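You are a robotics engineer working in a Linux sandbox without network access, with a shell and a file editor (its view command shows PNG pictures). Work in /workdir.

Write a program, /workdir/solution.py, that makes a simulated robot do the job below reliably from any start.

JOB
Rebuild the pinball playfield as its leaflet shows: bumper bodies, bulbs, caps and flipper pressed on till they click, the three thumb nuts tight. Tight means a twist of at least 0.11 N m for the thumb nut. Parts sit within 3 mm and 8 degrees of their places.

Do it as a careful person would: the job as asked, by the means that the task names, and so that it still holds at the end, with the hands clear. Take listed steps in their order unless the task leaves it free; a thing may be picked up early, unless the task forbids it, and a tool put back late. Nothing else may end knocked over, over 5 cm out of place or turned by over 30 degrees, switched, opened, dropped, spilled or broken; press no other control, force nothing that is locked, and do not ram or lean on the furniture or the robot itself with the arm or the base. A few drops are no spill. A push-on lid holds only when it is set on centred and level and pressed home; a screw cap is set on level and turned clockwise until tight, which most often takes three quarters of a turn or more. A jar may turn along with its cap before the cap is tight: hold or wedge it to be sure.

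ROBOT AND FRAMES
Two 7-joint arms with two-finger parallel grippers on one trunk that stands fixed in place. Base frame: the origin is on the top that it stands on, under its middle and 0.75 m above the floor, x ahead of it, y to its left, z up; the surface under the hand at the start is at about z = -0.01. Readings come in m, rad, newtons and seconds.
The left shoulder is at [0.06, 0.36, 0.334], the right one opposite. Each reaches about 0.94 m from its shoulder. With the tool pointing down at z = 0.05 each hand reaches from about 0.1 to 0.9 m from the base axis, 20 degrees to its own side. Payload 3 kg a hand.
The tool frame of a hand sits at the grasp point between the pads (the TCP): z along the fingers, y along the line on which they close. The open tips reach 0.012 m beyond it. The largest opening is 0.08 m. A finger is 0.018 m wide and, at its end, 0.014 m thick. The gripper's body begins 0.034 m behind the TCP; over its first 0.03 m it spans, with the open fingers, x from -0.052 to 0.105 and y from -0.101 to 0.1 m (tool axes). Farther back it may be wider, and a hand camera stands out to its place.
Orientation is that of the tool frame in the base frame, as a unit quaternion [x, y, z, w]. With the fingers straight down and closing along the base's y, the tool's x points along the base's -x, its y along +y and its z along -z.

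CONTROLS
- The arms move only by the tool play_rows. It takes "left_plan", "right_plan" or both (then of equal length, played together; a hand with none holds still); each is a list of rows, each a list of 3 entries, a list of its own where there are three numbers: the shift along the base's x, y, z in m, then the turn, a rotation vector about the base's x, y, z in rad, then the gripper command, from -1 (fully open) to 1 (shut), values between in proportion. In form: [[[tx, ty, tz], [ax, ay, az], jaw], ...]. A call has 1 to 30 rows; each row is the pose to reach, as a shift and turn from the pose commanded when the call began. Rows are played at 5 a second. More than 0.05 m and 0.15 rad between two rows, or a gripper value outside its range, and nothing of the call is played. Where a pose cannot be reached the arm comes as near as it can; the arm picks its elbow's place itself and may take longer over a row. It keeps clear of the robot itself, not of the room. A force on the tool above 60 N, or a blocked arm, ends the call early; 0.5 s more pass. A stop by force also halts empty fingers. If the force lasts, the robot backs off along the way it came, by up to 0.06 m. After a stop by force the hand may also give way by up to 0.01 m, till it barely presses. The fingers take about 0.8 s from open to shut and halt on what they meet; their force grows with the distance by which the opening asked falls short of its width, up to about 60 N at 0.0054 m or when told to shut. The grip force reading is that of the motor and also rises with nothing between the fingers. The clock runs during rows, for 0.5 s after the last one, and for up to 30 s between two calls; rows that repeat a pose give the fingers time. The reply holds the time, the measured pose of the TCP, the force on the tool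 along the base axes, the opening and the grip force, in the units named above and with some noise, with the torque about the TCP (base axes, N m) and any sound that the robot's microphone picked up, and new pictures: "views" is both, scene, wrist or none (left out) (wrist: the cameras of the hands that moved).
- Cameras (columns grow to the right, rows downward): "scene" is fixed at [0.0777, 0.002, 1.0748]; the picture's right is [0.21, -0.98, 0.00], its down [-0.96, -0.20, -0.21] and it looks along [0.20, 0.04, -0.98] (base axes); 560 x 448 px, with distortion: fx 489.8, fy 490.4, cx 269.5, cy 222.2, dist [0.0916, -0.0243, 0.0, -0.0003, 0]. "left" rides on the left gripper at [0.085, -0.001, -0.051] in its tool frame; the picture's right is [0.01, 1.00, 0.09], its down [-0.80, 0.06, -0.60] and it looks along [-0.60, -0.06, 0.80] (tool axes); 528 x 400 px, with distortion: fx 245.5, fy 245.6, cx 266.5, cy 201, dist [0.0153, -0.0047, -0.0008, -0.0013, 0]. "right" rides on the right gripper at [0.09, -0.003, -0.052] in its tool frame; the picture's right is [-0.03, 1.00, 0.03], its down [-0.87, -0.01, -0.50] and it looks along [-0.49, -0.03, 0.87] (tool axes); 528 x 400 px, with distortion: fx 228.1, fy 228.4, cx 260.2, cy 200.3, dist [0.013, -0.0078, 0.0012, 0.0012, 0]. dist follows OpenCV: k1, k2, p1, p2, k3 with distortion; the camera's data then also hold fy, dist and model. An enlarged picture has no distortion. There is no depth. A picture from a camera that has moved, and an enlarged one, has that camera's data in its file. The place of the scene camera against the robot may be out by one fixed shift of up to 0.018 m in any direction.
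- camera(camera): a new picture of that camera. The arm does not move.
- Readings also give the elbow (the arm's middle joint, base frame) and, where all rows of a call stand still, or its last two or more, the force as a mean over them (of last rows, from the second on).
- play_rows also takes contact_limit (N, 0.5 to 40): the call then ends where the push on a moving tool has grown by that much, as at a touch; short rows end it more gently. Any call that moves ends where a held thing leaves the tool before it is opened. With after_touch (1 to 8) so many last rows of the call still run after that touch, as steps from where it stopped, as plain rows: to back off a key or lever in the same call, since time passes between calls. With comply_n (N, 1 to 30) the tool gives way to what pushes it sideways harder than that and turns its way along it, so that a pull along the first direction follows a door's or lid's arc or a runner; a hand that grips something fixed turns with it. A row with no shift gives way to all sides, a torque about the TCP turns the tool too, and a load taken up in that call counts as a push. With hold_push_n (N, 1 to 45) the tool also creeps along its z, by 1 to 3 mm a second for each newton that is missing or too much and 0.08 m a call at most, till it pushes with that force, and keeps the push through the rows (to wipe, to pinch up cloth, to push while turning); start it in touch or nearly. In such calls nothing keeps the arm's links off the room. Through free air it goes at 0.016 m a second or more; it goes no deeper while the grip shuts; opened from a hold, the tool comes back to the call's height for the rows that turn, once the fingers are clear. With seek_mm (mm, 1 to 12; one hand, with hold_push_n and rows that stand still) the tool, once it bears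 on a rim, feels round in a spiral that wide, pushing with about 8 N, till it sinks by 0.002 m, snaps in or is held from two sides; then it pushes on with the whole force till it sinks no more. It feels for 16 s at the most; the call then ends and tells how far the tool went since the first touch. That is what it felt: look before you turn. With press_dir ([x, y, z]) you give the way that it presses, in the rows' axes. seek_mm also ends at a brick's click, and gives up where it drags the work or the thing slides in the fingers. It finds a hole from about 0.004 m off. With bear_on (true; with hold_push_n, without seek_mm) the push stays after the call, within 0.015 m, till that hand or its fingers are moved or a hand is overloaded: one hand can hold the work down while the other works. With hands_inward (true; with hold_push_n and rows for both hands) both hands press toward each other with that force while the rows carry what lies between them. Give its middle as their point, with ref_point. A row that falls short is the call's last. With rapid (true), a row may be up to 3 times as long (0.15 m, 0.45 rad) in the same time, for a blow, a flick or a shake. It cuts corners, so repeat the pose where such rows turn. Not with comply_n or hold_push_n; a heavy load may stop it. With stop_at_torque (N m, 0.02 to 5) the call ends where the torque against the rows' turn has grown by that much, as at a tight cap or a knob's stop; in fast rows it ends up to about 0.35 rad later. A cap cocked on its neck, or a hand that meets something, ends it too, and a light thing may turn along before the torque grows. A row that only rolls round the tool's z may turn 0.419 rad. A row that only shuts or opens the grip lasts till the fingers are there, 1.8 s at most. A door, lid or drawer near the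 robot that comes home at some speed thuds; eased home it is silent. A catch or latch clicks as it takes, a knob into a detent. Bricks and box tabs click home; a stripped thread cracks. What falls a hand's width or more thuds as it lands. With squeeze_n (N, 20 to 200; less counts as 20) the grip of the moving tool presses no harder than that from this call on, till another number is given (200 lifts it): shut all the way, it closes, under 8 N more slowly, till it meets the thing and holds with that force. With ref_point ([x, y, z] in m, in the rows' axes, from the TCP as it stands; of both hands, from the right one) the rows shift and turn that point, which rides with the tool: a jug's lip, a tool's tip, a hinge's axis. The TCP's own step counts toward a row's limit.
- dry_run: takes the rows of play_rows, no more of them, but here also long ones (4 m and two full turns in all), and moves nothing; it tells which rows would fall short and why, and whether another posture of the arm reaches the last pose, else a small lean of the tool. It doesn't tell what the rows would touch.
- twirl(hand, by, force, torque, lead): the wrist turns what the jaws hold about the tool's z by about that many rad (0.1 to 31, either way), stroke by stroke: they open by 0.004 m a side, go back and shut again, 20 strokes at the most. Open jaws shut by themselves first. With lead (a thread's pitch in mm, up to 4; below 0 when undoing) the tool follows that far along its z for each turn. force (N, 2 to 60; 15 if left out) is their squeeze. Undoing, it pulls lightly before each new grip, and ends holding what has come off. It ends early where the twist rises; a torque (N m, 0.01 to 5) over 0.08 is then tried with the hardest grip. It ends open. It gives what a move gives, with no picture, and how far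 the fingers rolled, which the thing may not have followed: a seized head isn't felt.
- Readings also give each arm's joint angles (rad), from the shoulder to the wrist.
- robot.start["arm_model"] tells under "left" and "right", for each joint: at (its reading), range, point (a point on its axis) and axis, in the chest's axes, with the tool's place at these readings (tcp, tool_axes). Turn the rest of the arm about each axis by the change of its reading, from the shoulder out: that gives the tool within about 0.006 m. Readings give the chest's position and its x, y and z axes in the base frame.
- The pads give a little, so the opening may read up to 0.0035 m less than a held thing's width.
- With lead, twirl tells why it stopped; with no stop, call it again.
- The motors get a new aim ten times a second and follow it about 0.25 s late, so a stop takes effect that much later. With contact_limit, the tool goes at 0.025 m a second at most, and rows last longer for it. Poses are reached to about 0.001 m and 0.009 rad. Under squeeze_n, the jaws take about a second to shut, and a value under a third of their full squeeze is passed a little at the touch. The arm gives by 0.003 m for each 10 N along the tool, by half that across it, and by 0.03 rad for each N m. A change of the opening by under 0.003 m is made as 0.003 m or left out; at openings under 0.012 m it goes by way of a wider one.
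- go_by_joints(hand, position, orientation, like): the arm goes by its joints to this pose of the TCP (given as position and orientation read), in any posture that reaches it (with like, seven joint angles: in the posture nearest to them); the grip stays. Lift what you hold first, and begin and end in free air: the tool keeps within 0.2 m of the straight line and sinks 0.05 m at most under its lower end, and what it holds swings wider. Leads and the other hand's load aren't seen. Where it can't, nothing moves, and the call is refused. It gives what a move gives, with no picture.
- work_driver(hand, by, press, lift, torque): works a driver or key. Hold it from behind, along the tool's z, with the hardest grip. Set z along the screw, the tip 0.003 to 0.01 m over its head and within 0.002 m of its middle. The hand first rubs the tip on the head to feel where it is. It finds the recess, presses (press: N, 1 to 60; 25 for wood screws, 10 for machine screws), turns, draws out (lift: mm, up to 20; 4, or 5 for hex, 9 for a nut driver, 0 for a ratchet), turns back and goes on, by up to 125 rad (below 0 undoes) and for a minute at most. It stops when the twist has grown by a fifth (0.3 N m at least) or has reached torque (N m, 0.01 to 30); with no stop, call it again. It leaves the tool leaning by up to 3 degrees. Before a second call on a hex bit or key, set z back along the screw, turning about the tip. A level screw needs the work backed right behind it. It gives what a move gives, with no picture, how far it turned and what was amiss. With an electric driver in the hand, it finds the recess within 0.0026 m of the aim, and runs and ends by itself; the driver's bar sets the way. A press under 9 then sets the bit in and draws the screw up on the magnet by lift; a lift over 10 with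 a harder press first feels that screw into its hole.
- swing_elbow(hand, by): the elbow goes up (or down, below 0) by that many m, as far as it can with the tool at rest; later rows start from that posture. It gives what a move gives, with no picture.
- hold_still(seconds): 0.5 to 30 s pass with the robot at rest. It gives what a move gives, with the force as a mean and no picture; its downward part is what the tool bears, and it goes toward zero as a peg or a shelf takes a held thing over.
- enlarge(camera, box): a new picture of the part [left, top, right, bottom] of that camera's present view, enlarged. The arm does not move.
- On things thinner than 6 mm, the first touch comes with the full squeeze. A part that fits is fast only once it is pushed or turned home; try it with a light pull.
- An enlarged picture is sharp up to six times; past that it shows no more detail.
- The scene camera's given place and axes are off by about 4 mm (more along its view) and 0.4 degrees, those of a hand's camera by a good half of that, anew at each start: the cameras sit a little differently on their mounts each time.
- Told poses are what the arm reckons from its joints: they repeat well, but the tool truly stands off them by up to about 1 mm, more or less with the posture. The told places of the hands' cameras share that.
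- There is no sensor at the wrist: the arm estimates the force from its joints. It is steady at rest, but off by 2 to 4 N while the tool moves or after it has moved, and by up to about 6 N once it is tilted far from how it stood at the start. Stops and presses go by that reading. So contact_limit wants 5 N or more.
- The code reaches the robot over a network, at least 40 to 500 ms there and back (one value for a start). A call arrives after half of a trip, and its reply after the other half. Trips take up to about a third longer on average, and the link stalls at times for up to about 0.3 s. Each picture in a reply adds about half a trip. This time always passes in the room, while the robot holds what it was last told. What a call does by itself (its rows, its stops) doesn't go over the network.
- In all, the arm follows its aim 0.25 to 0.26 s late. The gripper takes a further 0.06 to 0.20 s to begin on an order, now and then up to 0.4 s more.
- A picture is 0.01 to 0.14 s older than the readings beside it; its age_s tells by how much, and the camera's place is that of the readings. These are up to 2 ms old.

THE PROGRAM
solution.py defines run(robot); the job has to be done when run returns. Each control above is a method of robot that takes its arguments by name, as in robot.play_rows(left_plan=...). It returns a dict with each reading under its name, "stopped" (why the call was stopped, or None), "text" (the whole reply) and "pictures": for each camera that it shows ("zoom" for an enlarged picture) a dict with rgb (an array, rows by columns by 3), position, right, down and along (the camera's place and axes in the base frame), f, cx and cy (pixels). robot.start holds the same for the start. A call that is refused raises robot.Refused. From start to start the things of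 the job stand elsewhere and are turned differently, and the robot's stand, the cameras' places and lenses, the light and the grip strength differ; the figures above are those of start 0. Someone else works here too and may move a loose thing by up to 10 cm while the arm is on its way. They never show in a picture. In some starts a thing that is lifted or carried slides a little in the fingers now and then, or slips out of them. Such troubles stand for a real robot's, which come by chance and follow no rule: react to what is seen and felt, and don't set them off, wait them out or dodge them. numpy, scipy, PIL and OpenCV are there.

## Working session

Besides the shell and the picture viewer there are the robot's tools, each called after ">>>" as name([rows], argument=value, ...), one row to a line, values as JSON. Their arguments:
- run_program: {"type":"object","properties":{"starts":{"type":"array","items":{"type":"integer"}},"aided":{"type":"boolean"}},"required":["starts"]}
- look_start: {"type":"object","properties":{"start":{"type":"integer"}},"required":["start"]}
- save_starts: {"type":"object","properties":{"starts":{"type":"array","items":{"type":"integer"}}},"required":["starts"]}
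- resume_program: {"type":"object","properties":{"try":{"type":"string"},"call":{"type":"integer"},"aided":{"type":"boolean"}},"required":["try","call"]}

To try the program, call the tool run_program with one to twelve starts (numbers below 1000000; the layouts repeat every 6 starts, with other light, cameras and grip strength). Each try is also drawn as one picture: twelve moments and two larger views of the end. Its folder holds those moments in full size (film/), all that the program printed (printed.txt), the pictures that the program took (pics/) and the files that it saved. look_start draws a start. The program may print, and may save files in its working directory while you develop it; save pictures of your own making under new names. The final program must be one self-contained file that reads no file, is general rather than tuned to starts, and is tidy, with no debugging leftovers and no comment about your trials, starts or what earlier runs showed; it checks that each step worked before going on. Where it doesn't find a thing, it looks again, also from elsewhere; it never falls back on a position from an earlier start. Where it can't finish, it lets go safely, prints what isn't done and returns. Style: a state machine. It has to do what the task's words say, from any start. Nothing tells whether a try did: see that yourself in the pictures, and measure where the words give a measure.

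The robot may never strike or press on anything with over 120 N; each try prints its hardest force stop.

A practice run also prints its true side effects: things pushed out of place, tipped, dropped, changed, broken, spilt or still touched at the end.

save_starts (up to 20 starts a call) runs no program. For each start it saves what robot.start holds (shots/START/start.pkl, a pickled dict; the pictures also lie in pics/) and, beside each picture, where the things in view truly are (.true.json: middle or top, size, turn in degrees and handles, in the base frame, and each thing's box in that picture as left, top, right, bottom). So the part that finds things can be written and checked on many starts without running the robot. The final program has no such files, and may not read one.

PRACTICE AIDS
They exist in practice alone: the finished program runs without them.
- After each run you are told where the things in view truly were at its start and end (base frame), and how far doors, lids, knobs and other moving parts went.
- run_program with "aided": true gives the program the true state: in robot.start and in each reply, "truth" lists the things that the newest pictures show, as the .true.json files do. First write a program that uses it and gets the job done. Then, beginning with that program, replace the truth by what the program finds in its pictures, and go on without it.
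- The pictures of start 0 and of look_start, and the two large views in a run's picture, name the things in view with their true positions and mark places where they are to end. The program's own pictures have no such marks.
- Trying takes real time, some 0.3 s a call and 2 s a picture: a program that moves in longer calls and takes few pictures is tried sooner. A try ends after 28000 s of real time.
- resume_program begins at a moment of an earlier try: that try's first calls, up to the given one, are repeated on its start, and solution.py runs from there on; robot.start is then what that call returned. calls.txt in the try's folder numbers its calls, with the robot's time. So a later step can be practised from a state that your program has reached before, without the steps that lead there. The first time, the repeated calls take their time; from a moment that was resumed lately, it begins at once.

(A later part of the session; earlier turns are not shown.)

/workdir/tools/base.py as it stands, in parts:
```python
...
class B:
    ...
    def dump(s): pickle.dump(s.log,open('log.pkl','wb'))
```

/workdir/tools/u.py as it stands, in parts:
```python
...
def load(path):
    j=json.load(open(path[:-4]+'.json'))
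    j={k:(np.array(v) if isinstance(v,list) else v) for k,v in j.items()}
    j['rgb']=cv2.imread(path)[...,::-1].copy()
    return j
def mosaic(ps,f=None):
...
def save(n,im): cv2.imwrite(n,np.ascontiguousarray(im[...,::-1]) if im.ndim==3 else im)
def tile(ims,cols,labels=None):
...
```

View /tmp/board_0_0.png

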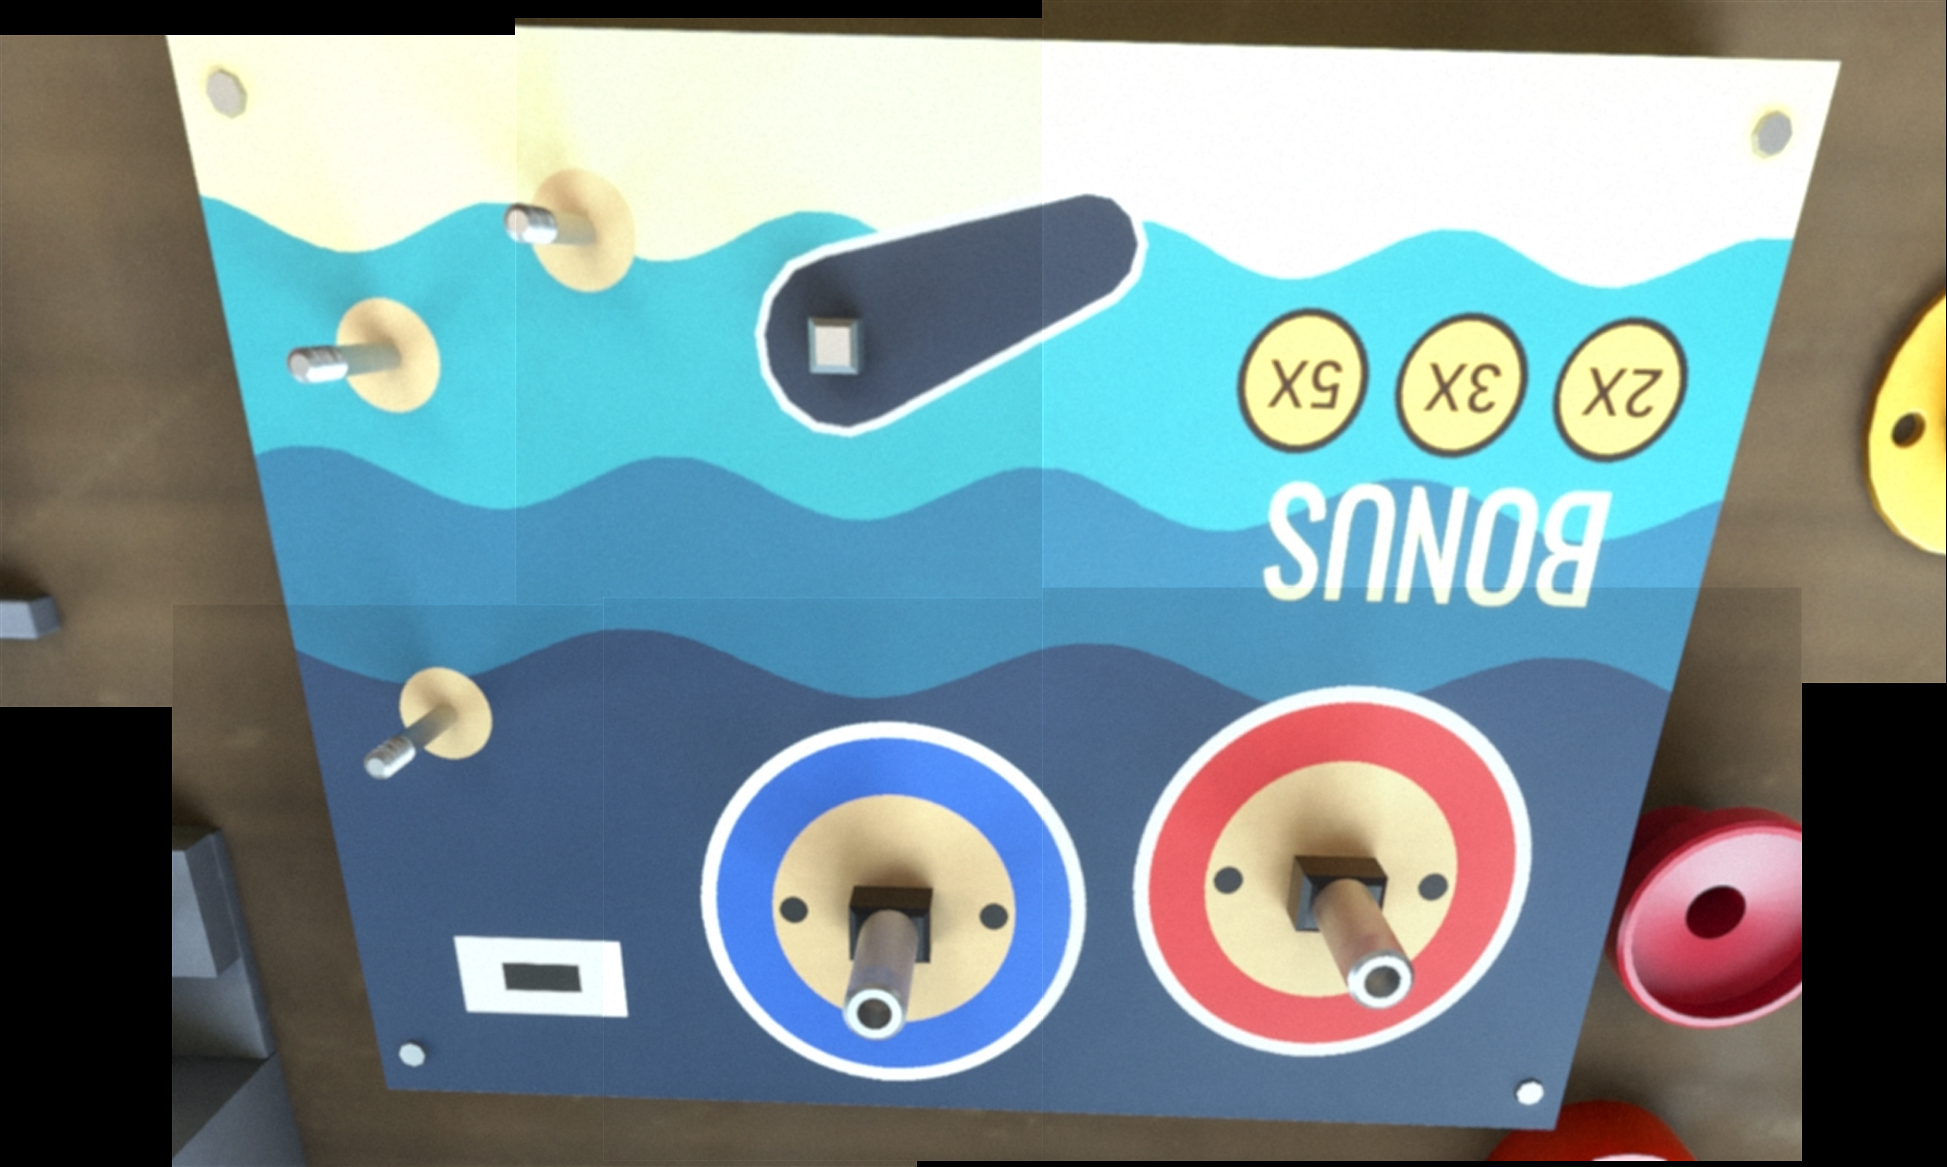

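View /tmp/parts0.png

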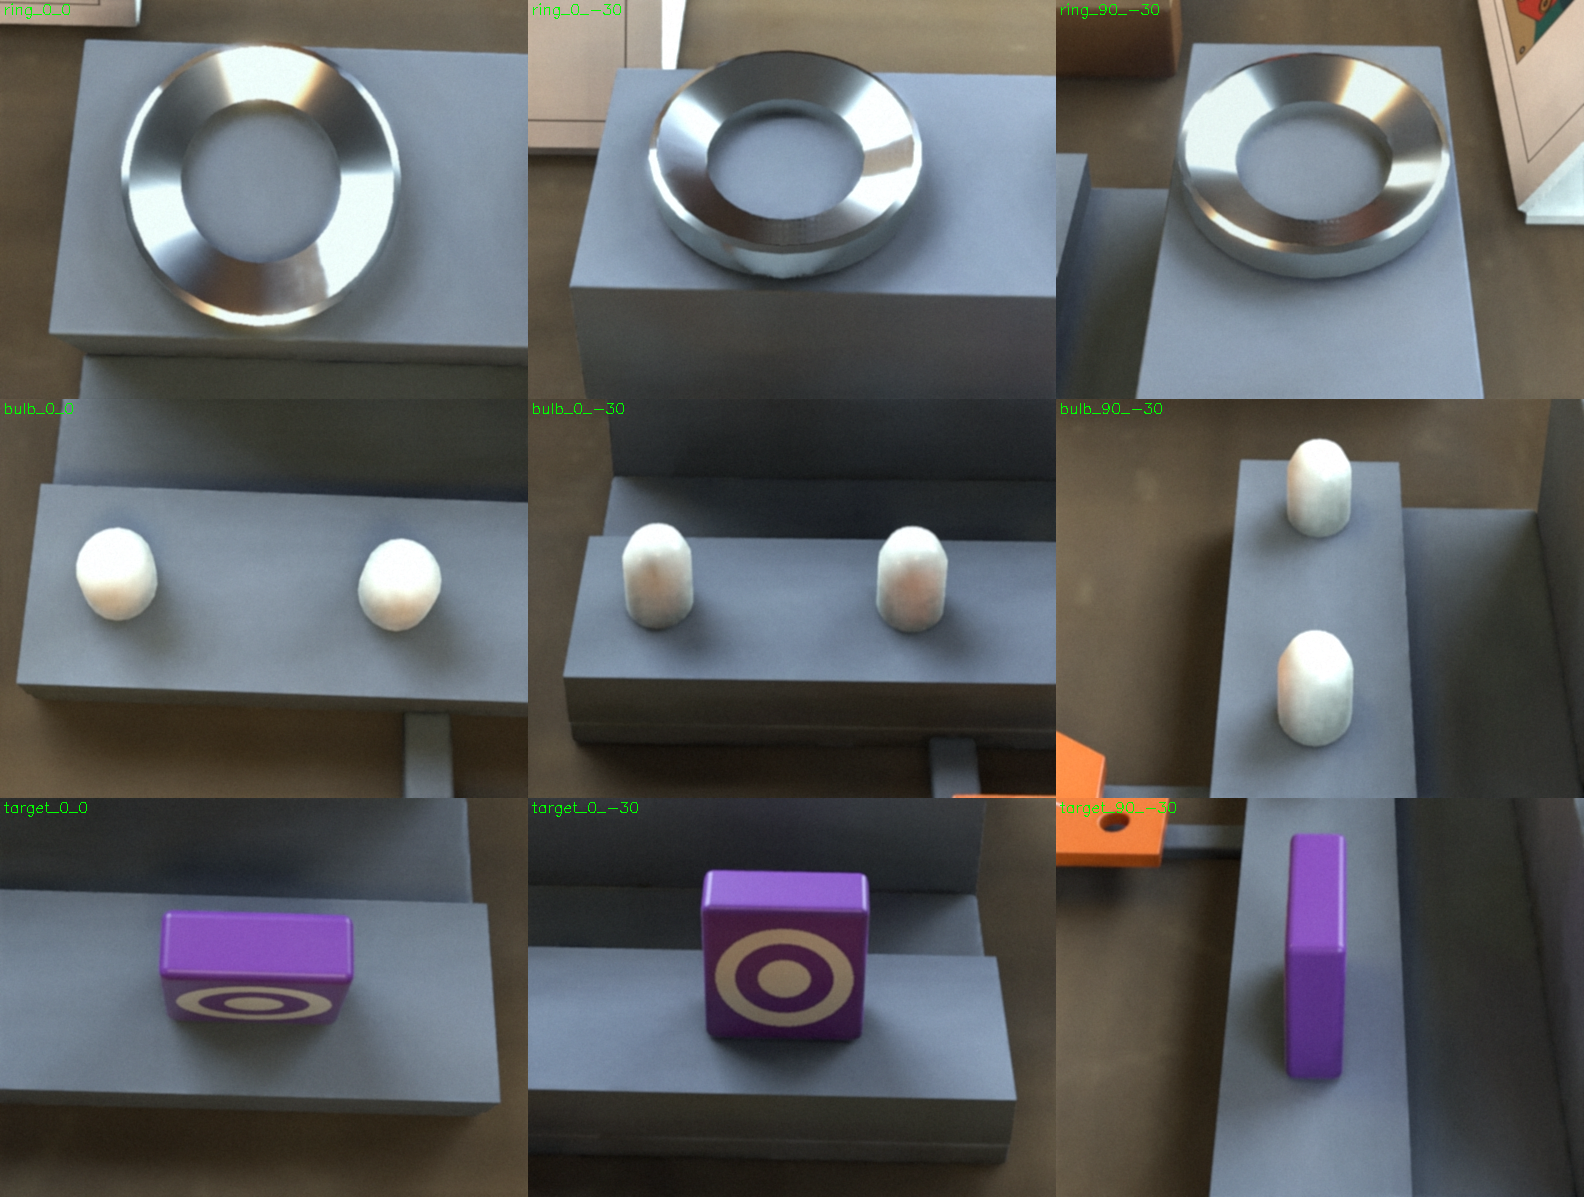

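View /tmp/parts1.png

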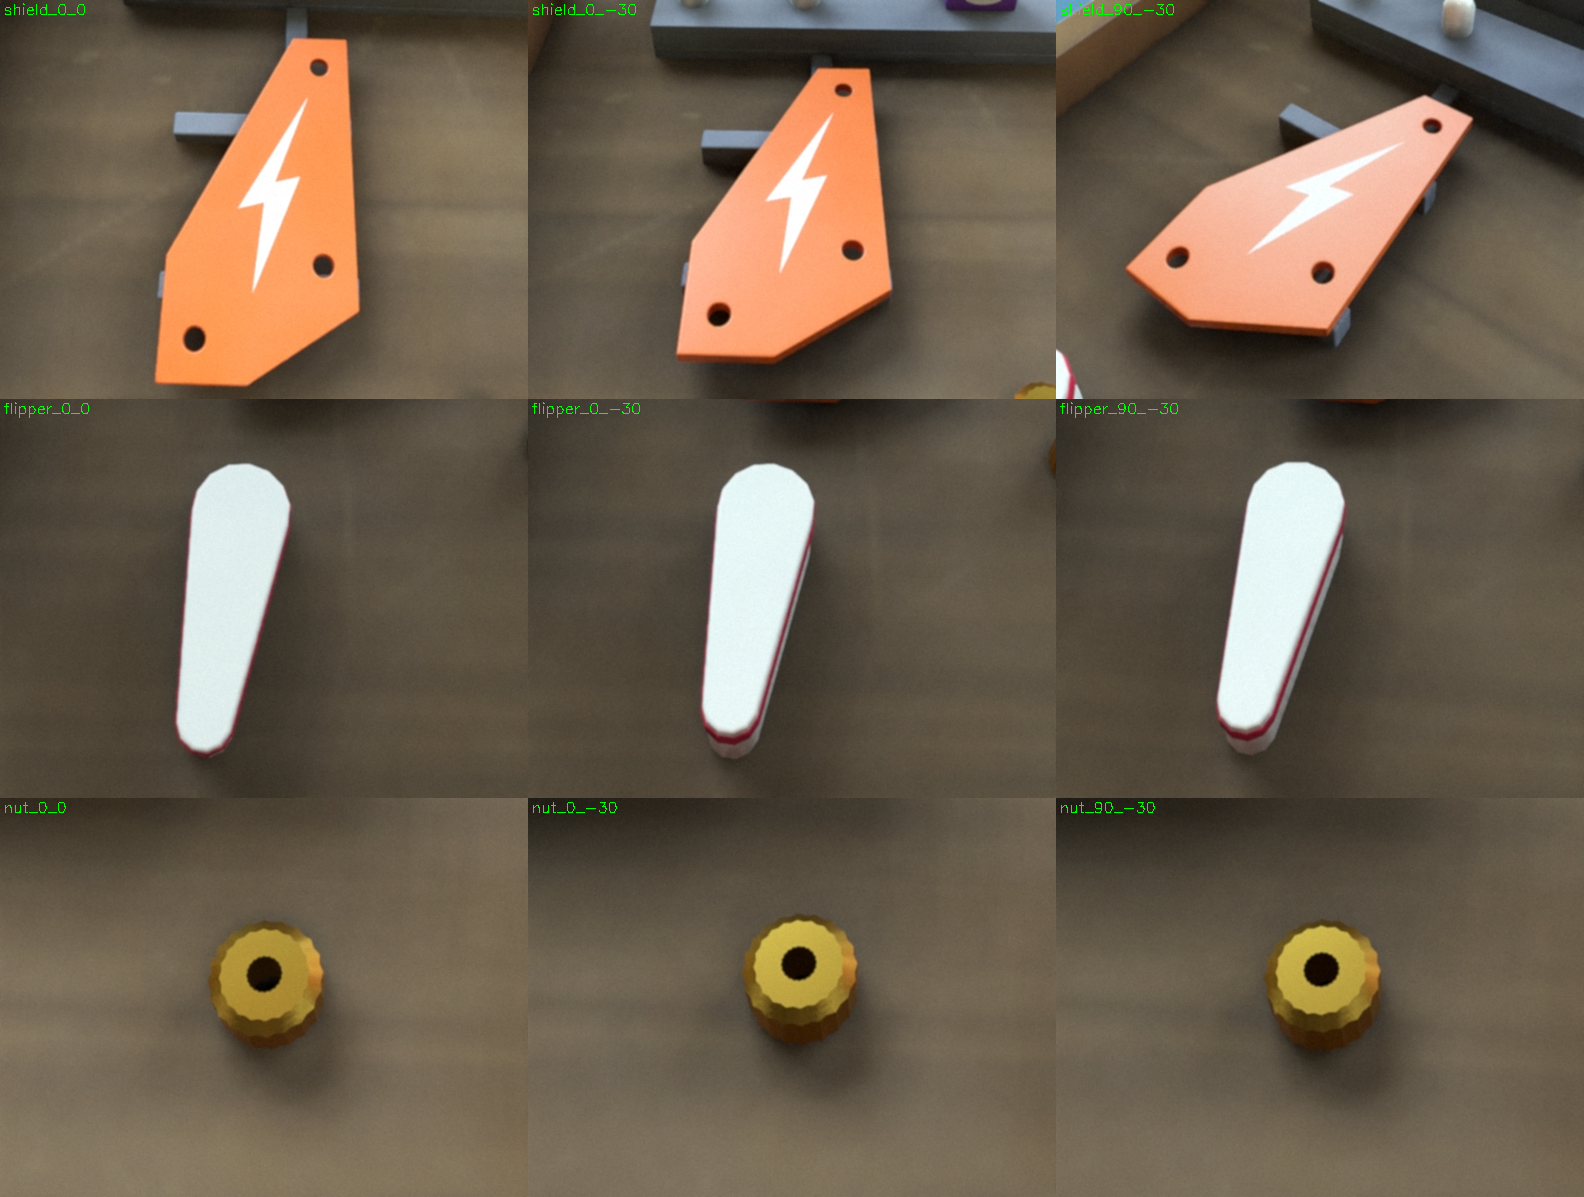

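View /tmp/parts2.png

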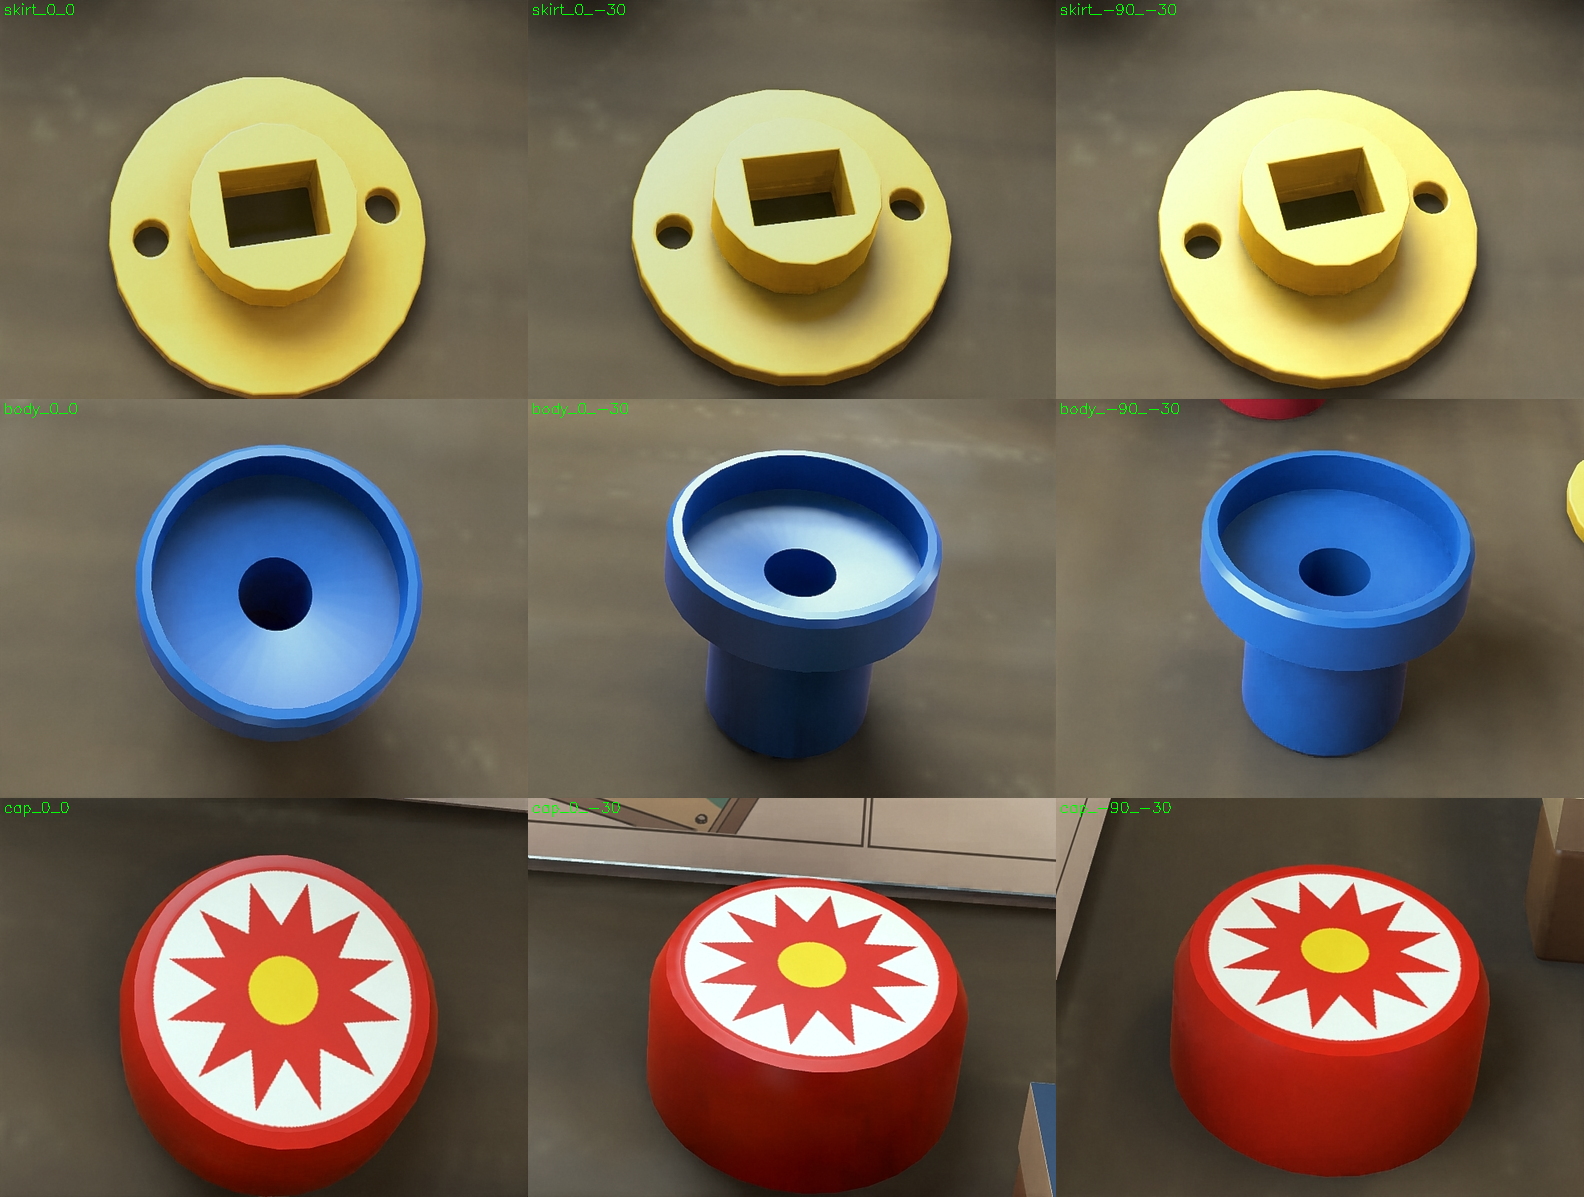

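View /tmp/parts3.png

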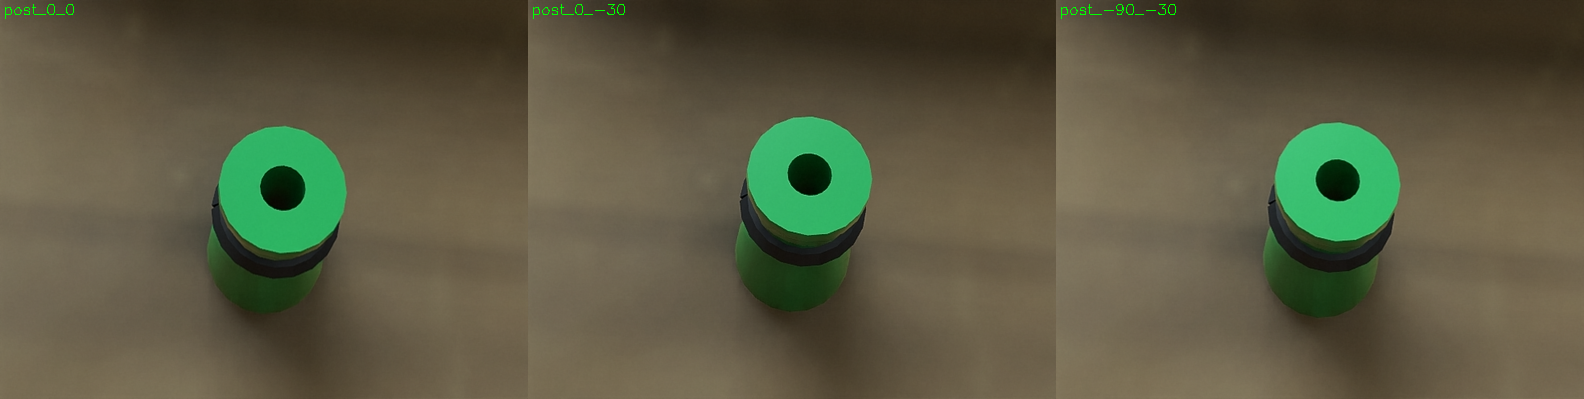

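View /tmp/board_0_-35.png

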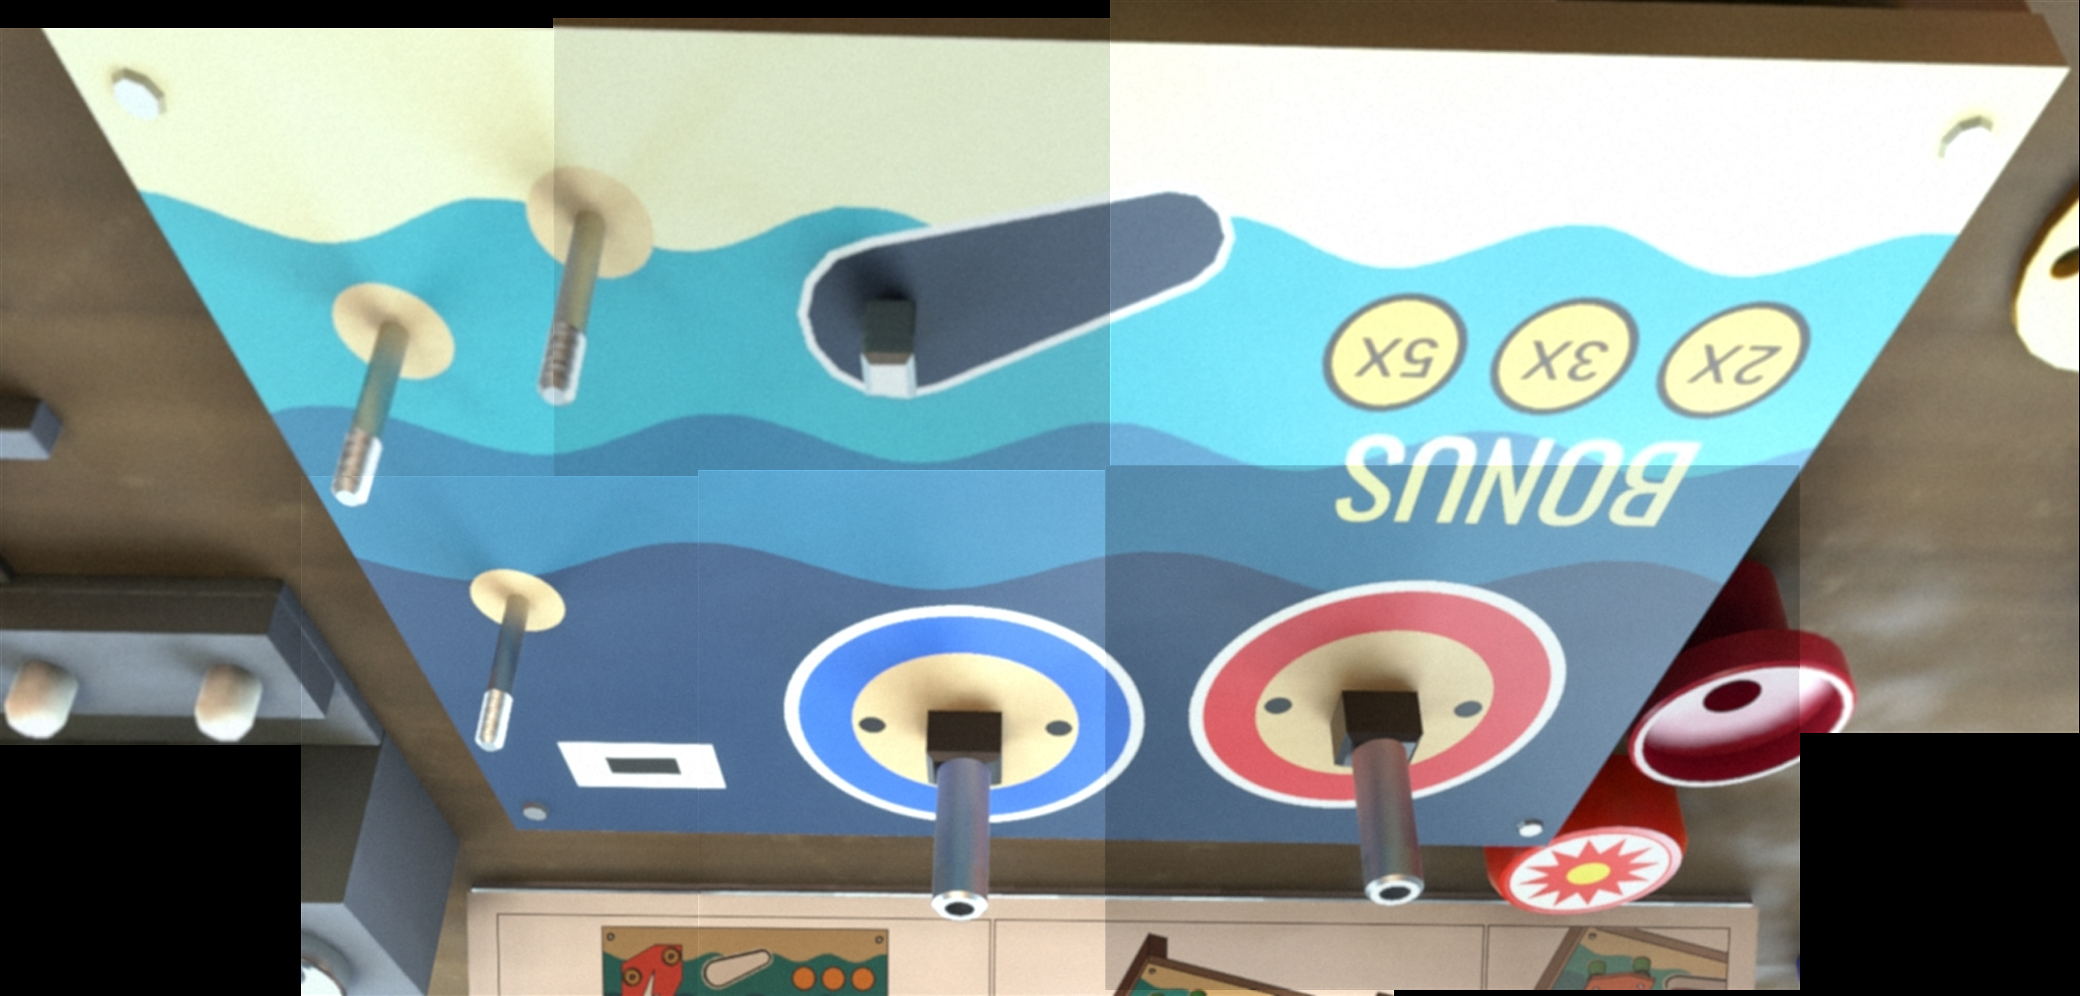

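```bash
cd /workdir && cat >> tools/u.py <<'EOF'
def ray(p,u,v):
    d=np.array(p['right'])*(u-p['cx'])/p['f']+np.array(p['down'])*(v-p['cy'])/p['f']+np.array(p['along'])
    return np.array(p['position']),d/np.linalg.norm(d)
def tri(rays):
    A=sum(np.eye(3)-np.outer(d,d) for c,d in rays); b=sum((np.eye(3)-np.outer(d,d))@c for c,d in rays)
    X=np.linalg.solve(A,b); return X,max(np.linalg.norm(np.cross(X-c,d)) for c,d in rays)
def proj(p,X):
    v=(np.asarray(X)-p['position'])@np.array([p['right'],p['down'],p['along']]).T
    return np.stack([p['cx']+p['f']*v[...,0]/v[...,2],p['cy']+p['f']*v[...,1]/v[...,2]],-1)
EOF
python3 -c "
import sys,pickle; sys.path.insert(0,'tools')
from u import *
np.set_printoptions(precision=4,suppress=True)
L=pickle.load(open('runs/004_start0/log.pkl','rb'))
A=mosaic([p for p in L if p['tag']=='board_0_0'],1400);B=mosaic([p for p in L if p['tag']=='board_0_-35'],1400)
pts={'h1':((793,909),(872,724)),'h2':((993,915),(1058,728)),'h3':((1228,879),(1277,705)),'h4':((1432,886),(1467,709)),'stemB':((874,1013),(959,907)),'stemR':((1381,981),(1395,891)),'c_nl':((1840,61),(2069,67)),'c_fr':((387,1088),(518,829)),'shaft':((833,345),(888,381)),'s1':((517,221),(555,394)),'s2':((301,364),(347,496)),'s3':((378,766),(488,744))}
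X={}
for k,(a,b) in pts.items():
    X[k],e=tri([ray(A,*a),ray(B,*b)]); print(k,X[k],round(e*1000,2))
z=np.mean([X[k][2] for k in ('h1','h2','h3','h4')])
ex=X['h1']-X['h4']; ex[2]=0; ex/=np.linalg.norm(ex); ey=np.cross([0,0,1],ex); O=(X['c_nl']+X['c_fr'])/2; O[2]=z
print(O,np.degrees(np.arctan2(ex[1],ex[0])))
for k in X: print(k,np.round(np.array([ex,ey,[0,0,1]])@(X[k]-O)*1000,1))
g=np.stack(np.meshgrid(np.arange(-130,130,1/7),np.arange(100,-100,-1/7)),-1)/1000
W=O+g[...,:1]*ex+g[...,1:]*ey
uv=proj(A,W).astype(np.float32)
im=cv2.remap(A['rgb'],uv[...,0],uv[...,1],cv2.INTER_CUBIC)
for x in range(-130,130,10):
    cv2.line(im,((x+130)*7,0),((x+130)*7,12),(255,0,255),1); cv2.putText(im,str(x),((x+130)*7,24),0,0.4,(255,0,255))
for y in range(-100,100,10):
    cv2.line(im,(0,(100-y)*7),(12,(100-y)*7),(255,0,255),1); cv2.putText(im,str(y),(14,(100-y)*7),0,0.4,(255,0,255))
save('/tmp/a.png',im)
"
```

```text
h1 [0.445  0.007  0.0308] 0.07
h2 [0.4468 0.0478 0.0311] 0.01
h3 [0.44   0.0948 0.0306] 0.05
h4 [0.4422 0.1356 0.0306] 0.25
stemB [0.446  0.0274 0.0761] 0.03
stemR [0.4412 0.1153 0.0757] 0.4
c_nl [0.3096 0.1798 0.0288] 0.38
c_fr [ 0.4854 -0.0862  0.0316] 0.18
shaft [0.3435 0.0241 0.0423] 0.2
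s1 [ 0.3261 -0.0172  0.0634] 0.17
s2 [ 0.3432 -0.0531  0.0637] 0.48
s3 [ 0.4039 -0.056   0.0641] 0.51
[0.3975 0.0468 0.0308] -88.74958319740149
h1 [40.8 46.6 -0. ]
h2 [ 0.1 49.4  0.3]
h3 [-47.1  43.6  -0.1]
h4 [-87.8  46.6  -0.1]
stemB [20.4 48.1 45.3]
stemR [-67.6  45.2  45. ]
c_nl [-134.9  -85.    -2. ]
c_fr [134.9  85.    0.8]
shaft [ 21.5 -54.5  11.5]
s1 [ 62.4 -72.7  32.6]
s2 [ 98.7 -56.5  32.9]
s3 [102.9   4.2  33.3]
```

View /tmp/a.png

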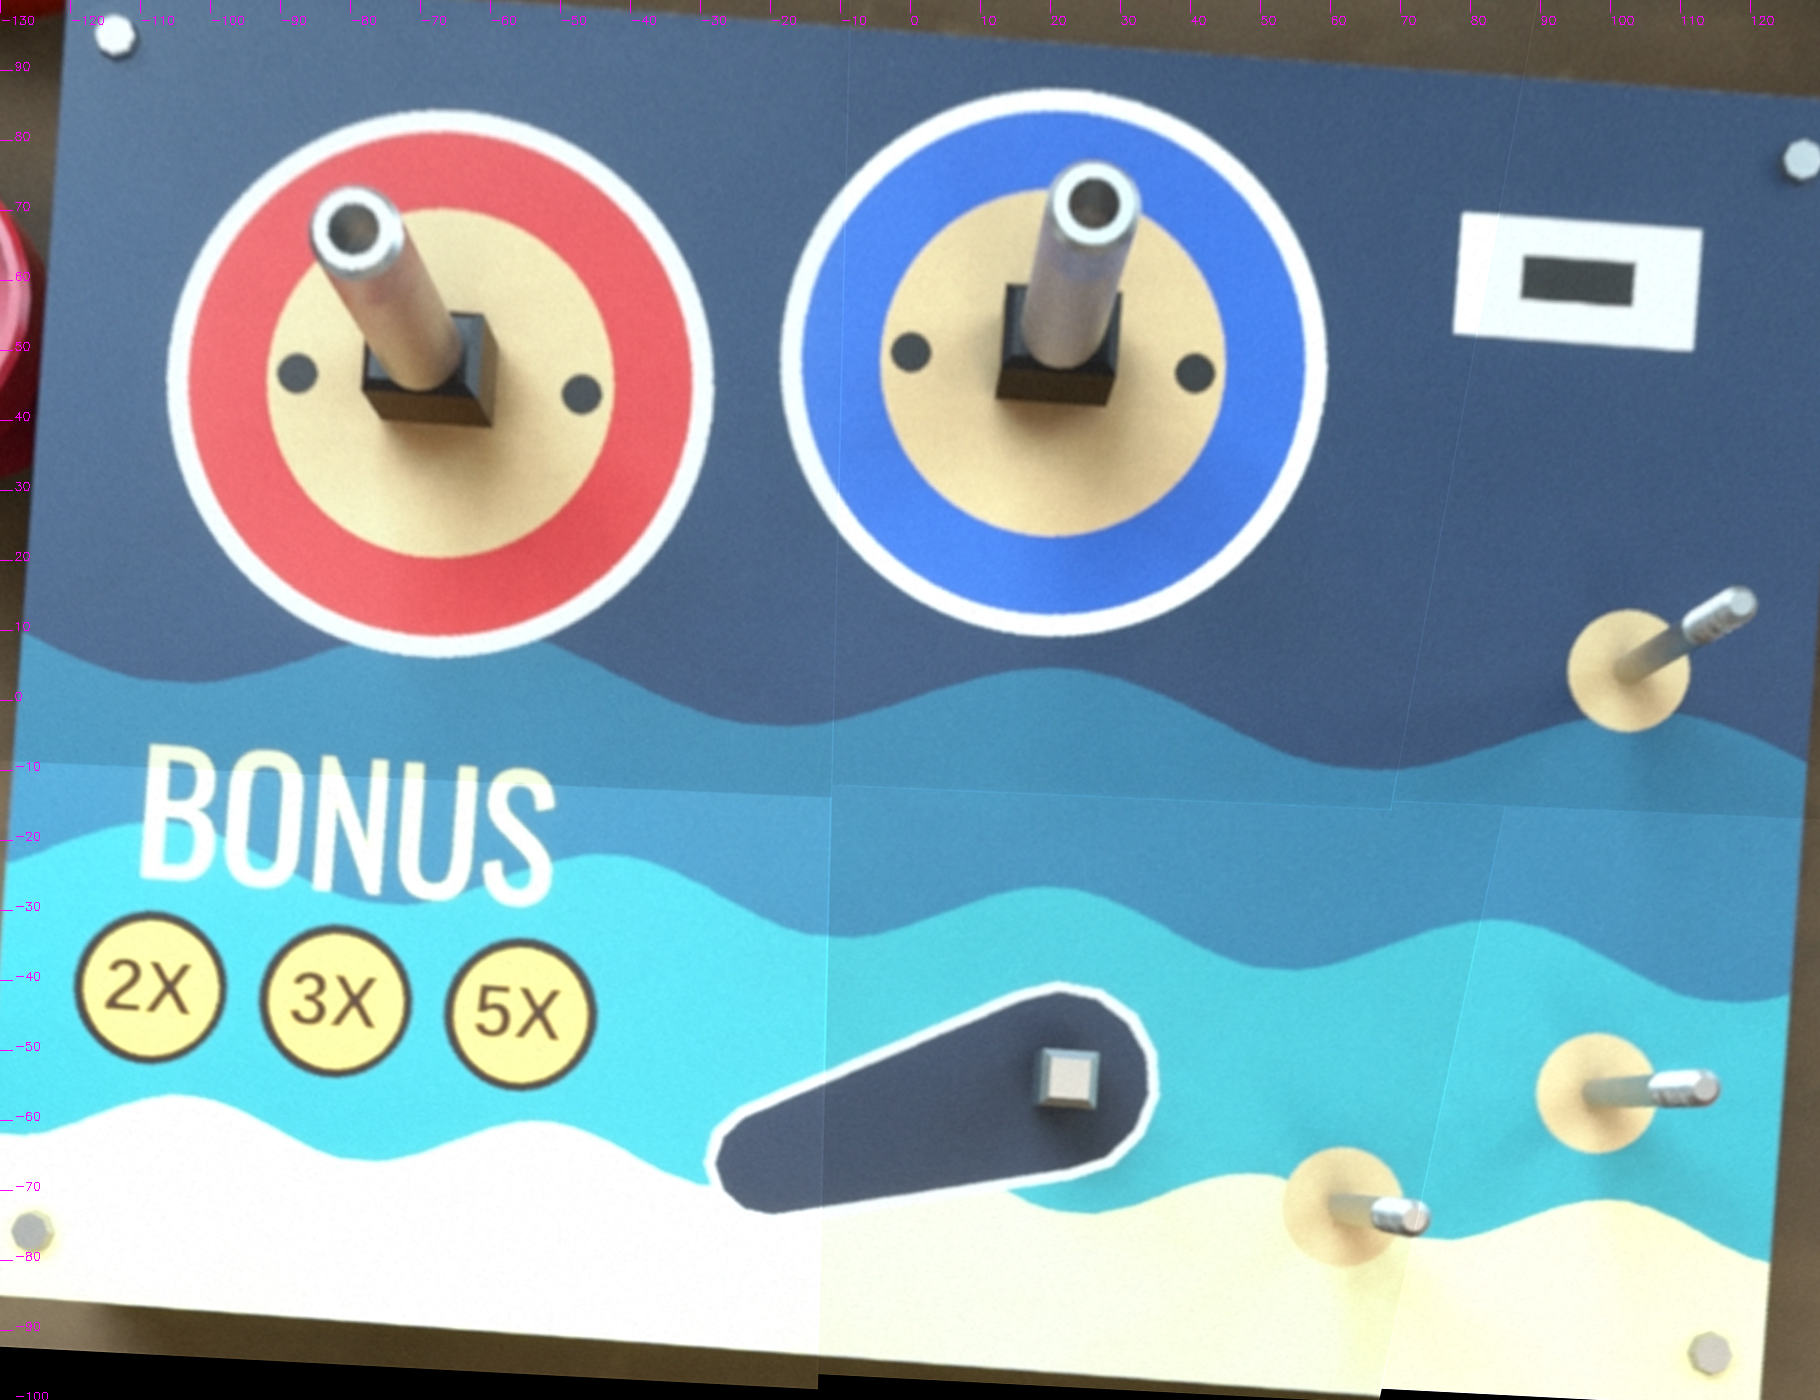

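```bash
cd /workdir && cat > tools/edge.py <<'EOF'
import numpy as np,cv2
from scipy.spatial.transform import Rotation as R
def camT(p):
    M=np.array([p['right'],p['down'],p['along']]).T
    T=np.eye(4); T[:3,:3]=R.from_matrix(M).as_matrix(); T[:3,3]=p['position']; return T
def se3(x):
    T=np.eye(4); T[:3,:3]=R.from_rotvec(x[3:6]).as_matrix(); T[:3,3]=x[:3]; return T
def ap(T,P): return P@T[:3,:3].T+T[:3,3]
def pix(p,V):
    x,y=V[...,0]/V[...,2],V[...,1]/V[...,2]
    if 'dist' in p:
        k1,k2,p1,p2,k3=p['dist']; r=np.minimum(x*x+y*y,4); g=1+k1*r+k2*r*r+k3*r**3
        x,y=x*g+2*p1*x*y+p2*(r+2*x*x),y*g+p1*(r+2*y*y)+2*p2*x*y
    return np.stack([p['cx']+p['f']*x,p['cy']+p.get('fy',p['f'])*y],-1)
def search(p,uv,n,L,thr=4):
    if 'fl' not in p: p['fl']=cv2.GaussianBlur(p['rgb'].astype(np.float32),(0,0),0.7)
    im=p['fl']; H,W=im.shape[:2]
    t=np.arange(-L-1.5,L+1.6,0.5)
    S=(uv[:,None]+t[None,:,None]*n[:,None]).astype(np.float32)
    v=cv2.remap(im,S[...,0],S[...,1],cv2.INTER_CUBIC,borderMode=cv2.BORDER_REPLICATE)
    g=np.linalg.norm(v[:,2:]-v[:,:-2],axis=2); t=t[1:-1]
    pk=(g[:,1:-1]>=g[:,:-2])&(g[:,1:-1]>g[:,2:])&(g[:,1:-1]>thr)
    sc=pk*np.sqrt(g[:,1:-1])*np.exp(-(t[1:-1]/L)**2*1.5)
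    i=sc.argmax(1)+1; r=np.arange(len(uv))
    a,b,c=g[r,i-1],g[r,i],g[r,i+1]
    off=t[i]+0.25*(a-c)/np.minimum(a-2*b+c,-1e-6)
    ok=(sc.max(1)>0)&(uv[:,0]>3)&(uv[:,1]>3)&(uv[:,0]<W-4)&(uv[:,1]<H-4)
    return np.where(ok,off,0),ok
def circ(x,y,r,z=0,n=60,a0=0,a1=2*np.pi):
    a=np.linspace(a0,a1,n,endpoint=False)
    return np.c_[x+r*np.cos(a),y+r*np.sin(a),0*a+z,-np.sin(a),np.cos(a),0*a]
def seg(a,b,n=10):
    a=np.array(a,float);b=np.array(b,float); t=np.linspace(.1,.9,n)[:,None]
    return np.c_[a+(b-a)*t,np.tile((b-a)/np.linalg.norm(b-a),(n,1))]
def rect(x,y,w,h,z=0,n=10):
    c=[(x-w/2,y-h/2,z),(x+w/2,y-h/2,z),(x+w/2,y+h/2,z),(x-w/2,y+h/2,z)]
    return np.vstack([seg(c[i-1],c[i],n) for i in range(4)])
def wave(v0,A,lam,u0):
    u=np.arange(-126,127,3.); k=2*np.pi/lam
    return np.c_[u,v0+A*np.cos(k*(u-u0)),0*u,1+0*u,-A*k*np.sin(k*(u-u0)),0*u]
EOF
cat > tools/fitboard.py <<'EOF'
import sys,pickle; sys.path.insert(0,'tools')
from u import *; from edge import *
from scipy.optimize import least_squares
np.set_printoptions(precision=2,suppress=True,linewidth=160)
L=[p for p in pickle.load(open('runs/004_start0/log.pkl','rb')) if p['tag'].startswith('board') and not p['tag'].endswith('full')]
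tags=sorted({p['tag'] for p in L})
c,s=np.cos(np.radians(4)),np.sin(np.radians(4)); S=0.975
def P(x,y):
    a,b=x/7-130,100-y/7
    return [(a*c-b*s+2.2)/S,(a*s+b*c-1.5)/S]
G=dict(red=P(440,383),blue=P(1053,362),rad=[40,37,25.4,3,21],slot=P(1578,281)+[35,18,16.6,6.4],s1=P(1343,1206),s2=P(1596,1092),s3=P(1628,670),sr=[9],
 b=P(335,1000)+[27.1,11.2,9.9],w1=[P(1055,667)[1]-5.8,5.8,87.5,P(1055,667)[0]+2.5],w2=[P(1055,886)[1]-4.8,4.8,65.5,P(1055,886)[0]+1.5],w3=[P(535,1120)[1]-3.9,3.9,52.3,P(535,1120)[0]+1],out=[260,190])
print(G)
keys=list(G); g0=np.concatenate([G[k] for k in keys])
def un(g):
    o={};i=0
    for k in keys: o[k]=g[i:i+len(G[k])]; i+=len(G[k])
    return o
def model(g):
    o=un(g); E=[]
    for k in('red','blue'):
        for r in o['rad'][:3]: E.append(circ(*o[k],r))
        for sg in(-1,1): E.append(circ(o[k][0]+sg*o['rad'][4],o[k][1],o['rad'][3],n=16))
    E+=[rect(*o['slot'][:4]),rect(*o['slot'][:2],*o['slot'][4:])]
    E+=[circ(*o[k],o['sr'][0],n=30) for k in('s1','s2','s3')]
    for i in(-1,0,1):
        for r in o['b'][3:]: E.append(circ(o['b'][0]+i*o['b'][2],o['b'][1],r,n=24))
    E+=[wave(*o[k]) for k in('w1','w2','w3')]
    E.append(rect(0,0,260,o['out'][1],n=50))
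    return np.vstack(E)
yaw=np.radians(-92.75); ex=np.array([np.cos(yaw),np.sin(yaw),0]); ey=np.cross([0,0,1],ex)
B0=se3(np.r_[np.array([0.3975,0.0468,0.0308])-0.0022*ex+0.0015*ey,0,0,yaw])
ng=len(g0)
x=np.r_[g0,np.zeros(6*len(tags))]
for p in L: p['Ti']=np.linalg.inv(camT(p))
def pr(x,p,E):
    j=ng+6*tags.index(p['tag'])
    return pix(p,ap(p['Ti']@B0@se3(x[j:j+6]/1000),E*S/1000))
for it,Lw in enumerate([12,10,8,6,5,4,3,3,2]):
    E=model(x[:ng]); M=[]
    for p in L:
        uv=pr(x,p,E[:,:3]); t=pr(x,p,E[:,:3]+.1*E[:,3:])-uv; t/=np.linalg.norm(t,axis=1)[:,None]; n=t[:,::-1]*[1,-1]
        off,ok=search(p,uv,n,Lw); M.append((ok,(uv+off[:,None]*n)[ok],n[ok]))
    def res(x):
        E=model(x[:ng])
        return np.concatenate([((pr(x,p,E[ok,:3])-q)*n).sum(1) for p,(ok,q,n) in zip(L,M)]+[(x[:ng]-g0)*(10 if it<2 else .01)])
    r=least_squares(res,x,loss='cauchy',f_scale=Lw/6,max_nfev=8); x=r.x
    print(Lw,len(r.fun),np.median(abs(r.fun)))
for k,v in un(x[:ng]).items(): print(k,v)
for i,t in enumerate(tags): print(t,x[ng+6*i:ng+6*i+6])
pickle.dump((tags,[B0@se3(x[ng+6*i:ng+6*i+6]/1000) for i in range(len(tags))],S),open('/tmp/bp.pkl','wb'))
E=model(x[:ng]); ims=[]
for p in L[:6]:
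    im=p['rgb'].copy()
    for u in pr(x,p,E[:,:3]): cv2.circle(im,tuple(np.round(u).astype(int)),1,(255,0,255),-1)
    ims.append(im)
save('/tmp/a.png',tile(ims,3))
EOF
time python3 tools/fitboard.py
```

```text
{'red': [np.float64(-69.68027923794946), np.float64(39.99154011320518)], 'blue': [np.float64(19.7031459430975), np.float64(49.32627468618762)], 'rad': [40, 37, 25.4, 3, 21], 'slot': [np.float64(95.61096308787899), np.float64(66.53137897728088), 35, 18, 16.6, 6.4], 's1': [np.float64(70.71677794535258), np.float64(-71.07148077659556)], 's2': [np.float64(106.53091226167568), np.float64(-51.823028089872686)], 's3': [np.float64(106.8949881134403), np.float64(10.184918630926996)], 'sr': [9], 'b': [np.float64(-78.721228831672), np.float64(-51.26434981403946), 27.1, 11.2, 9.9], 'w1': [np.float64(-1.0330692525315266), 5.8, 87.5, np.float64(25.61279467459611)], 'w2': [np.float64(-32.042816799330275), 4.8, 65.5, np.float64(26.85113427166035)], 'w3': [np.float64(-70.65979176017191), 3.9, 52.3, np.float64(-47.262095219765776)], 'out': [260, 190]}
12 10159 0.646834831752022
10 10949 0.29279196044012357
8 10992 0.21589196112753706
6 10838 0.17940600096258746
5 11001 0.18325807994215582
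4 10953 0.17938200269806237
3 10832 0.1739590786078744
3 10852 0.1730336828810518
2 10666 0.17059061179097462
red [-71.24  40.86]
blue [18.5  50.61]
rad [40.22 37.02 25.53  2.89 20.94]
slot [94.6  68.22 35.53 18.04 16.39  6.41]
s1 [ 70.21 -70.19]
s2 [106.33 -50.76]
s3 [106.32  11.57]
sr [8.92]
b [-80.02 -50.86  27.26   9.92   9.92]
w1 [ 0.04  5.81 87.82 23.83]
w2 [-31.18   4.86  65.86  24.9 ]
w3 [-70.11   3.88  52.69 -48.2 ]
out [260.   195.42]
board_-50_0 [ 3.35 -0.83 -1.47  4.21 -1.83 -2.84]
board_0_-35 [ 1.14 -1.83  0.23  3.51 -1.04 -2.59]
board_0_0 [ 1.14 -0.77 -1.39  3.82  1.44 -3.24]
board_170_0 [  2.69  -3.29   1.44 -34.46 -33.45  21.01]
board_90_-35 [ 0.48 -4.66 -0.2   1.45  1.76 -2.48]
board_90_0 [-0.39 -4.84 -1.67 -1.47  1.81 -3.28]
real	0m16.864s
user	0m27.470s
sys	0m0.292s
```

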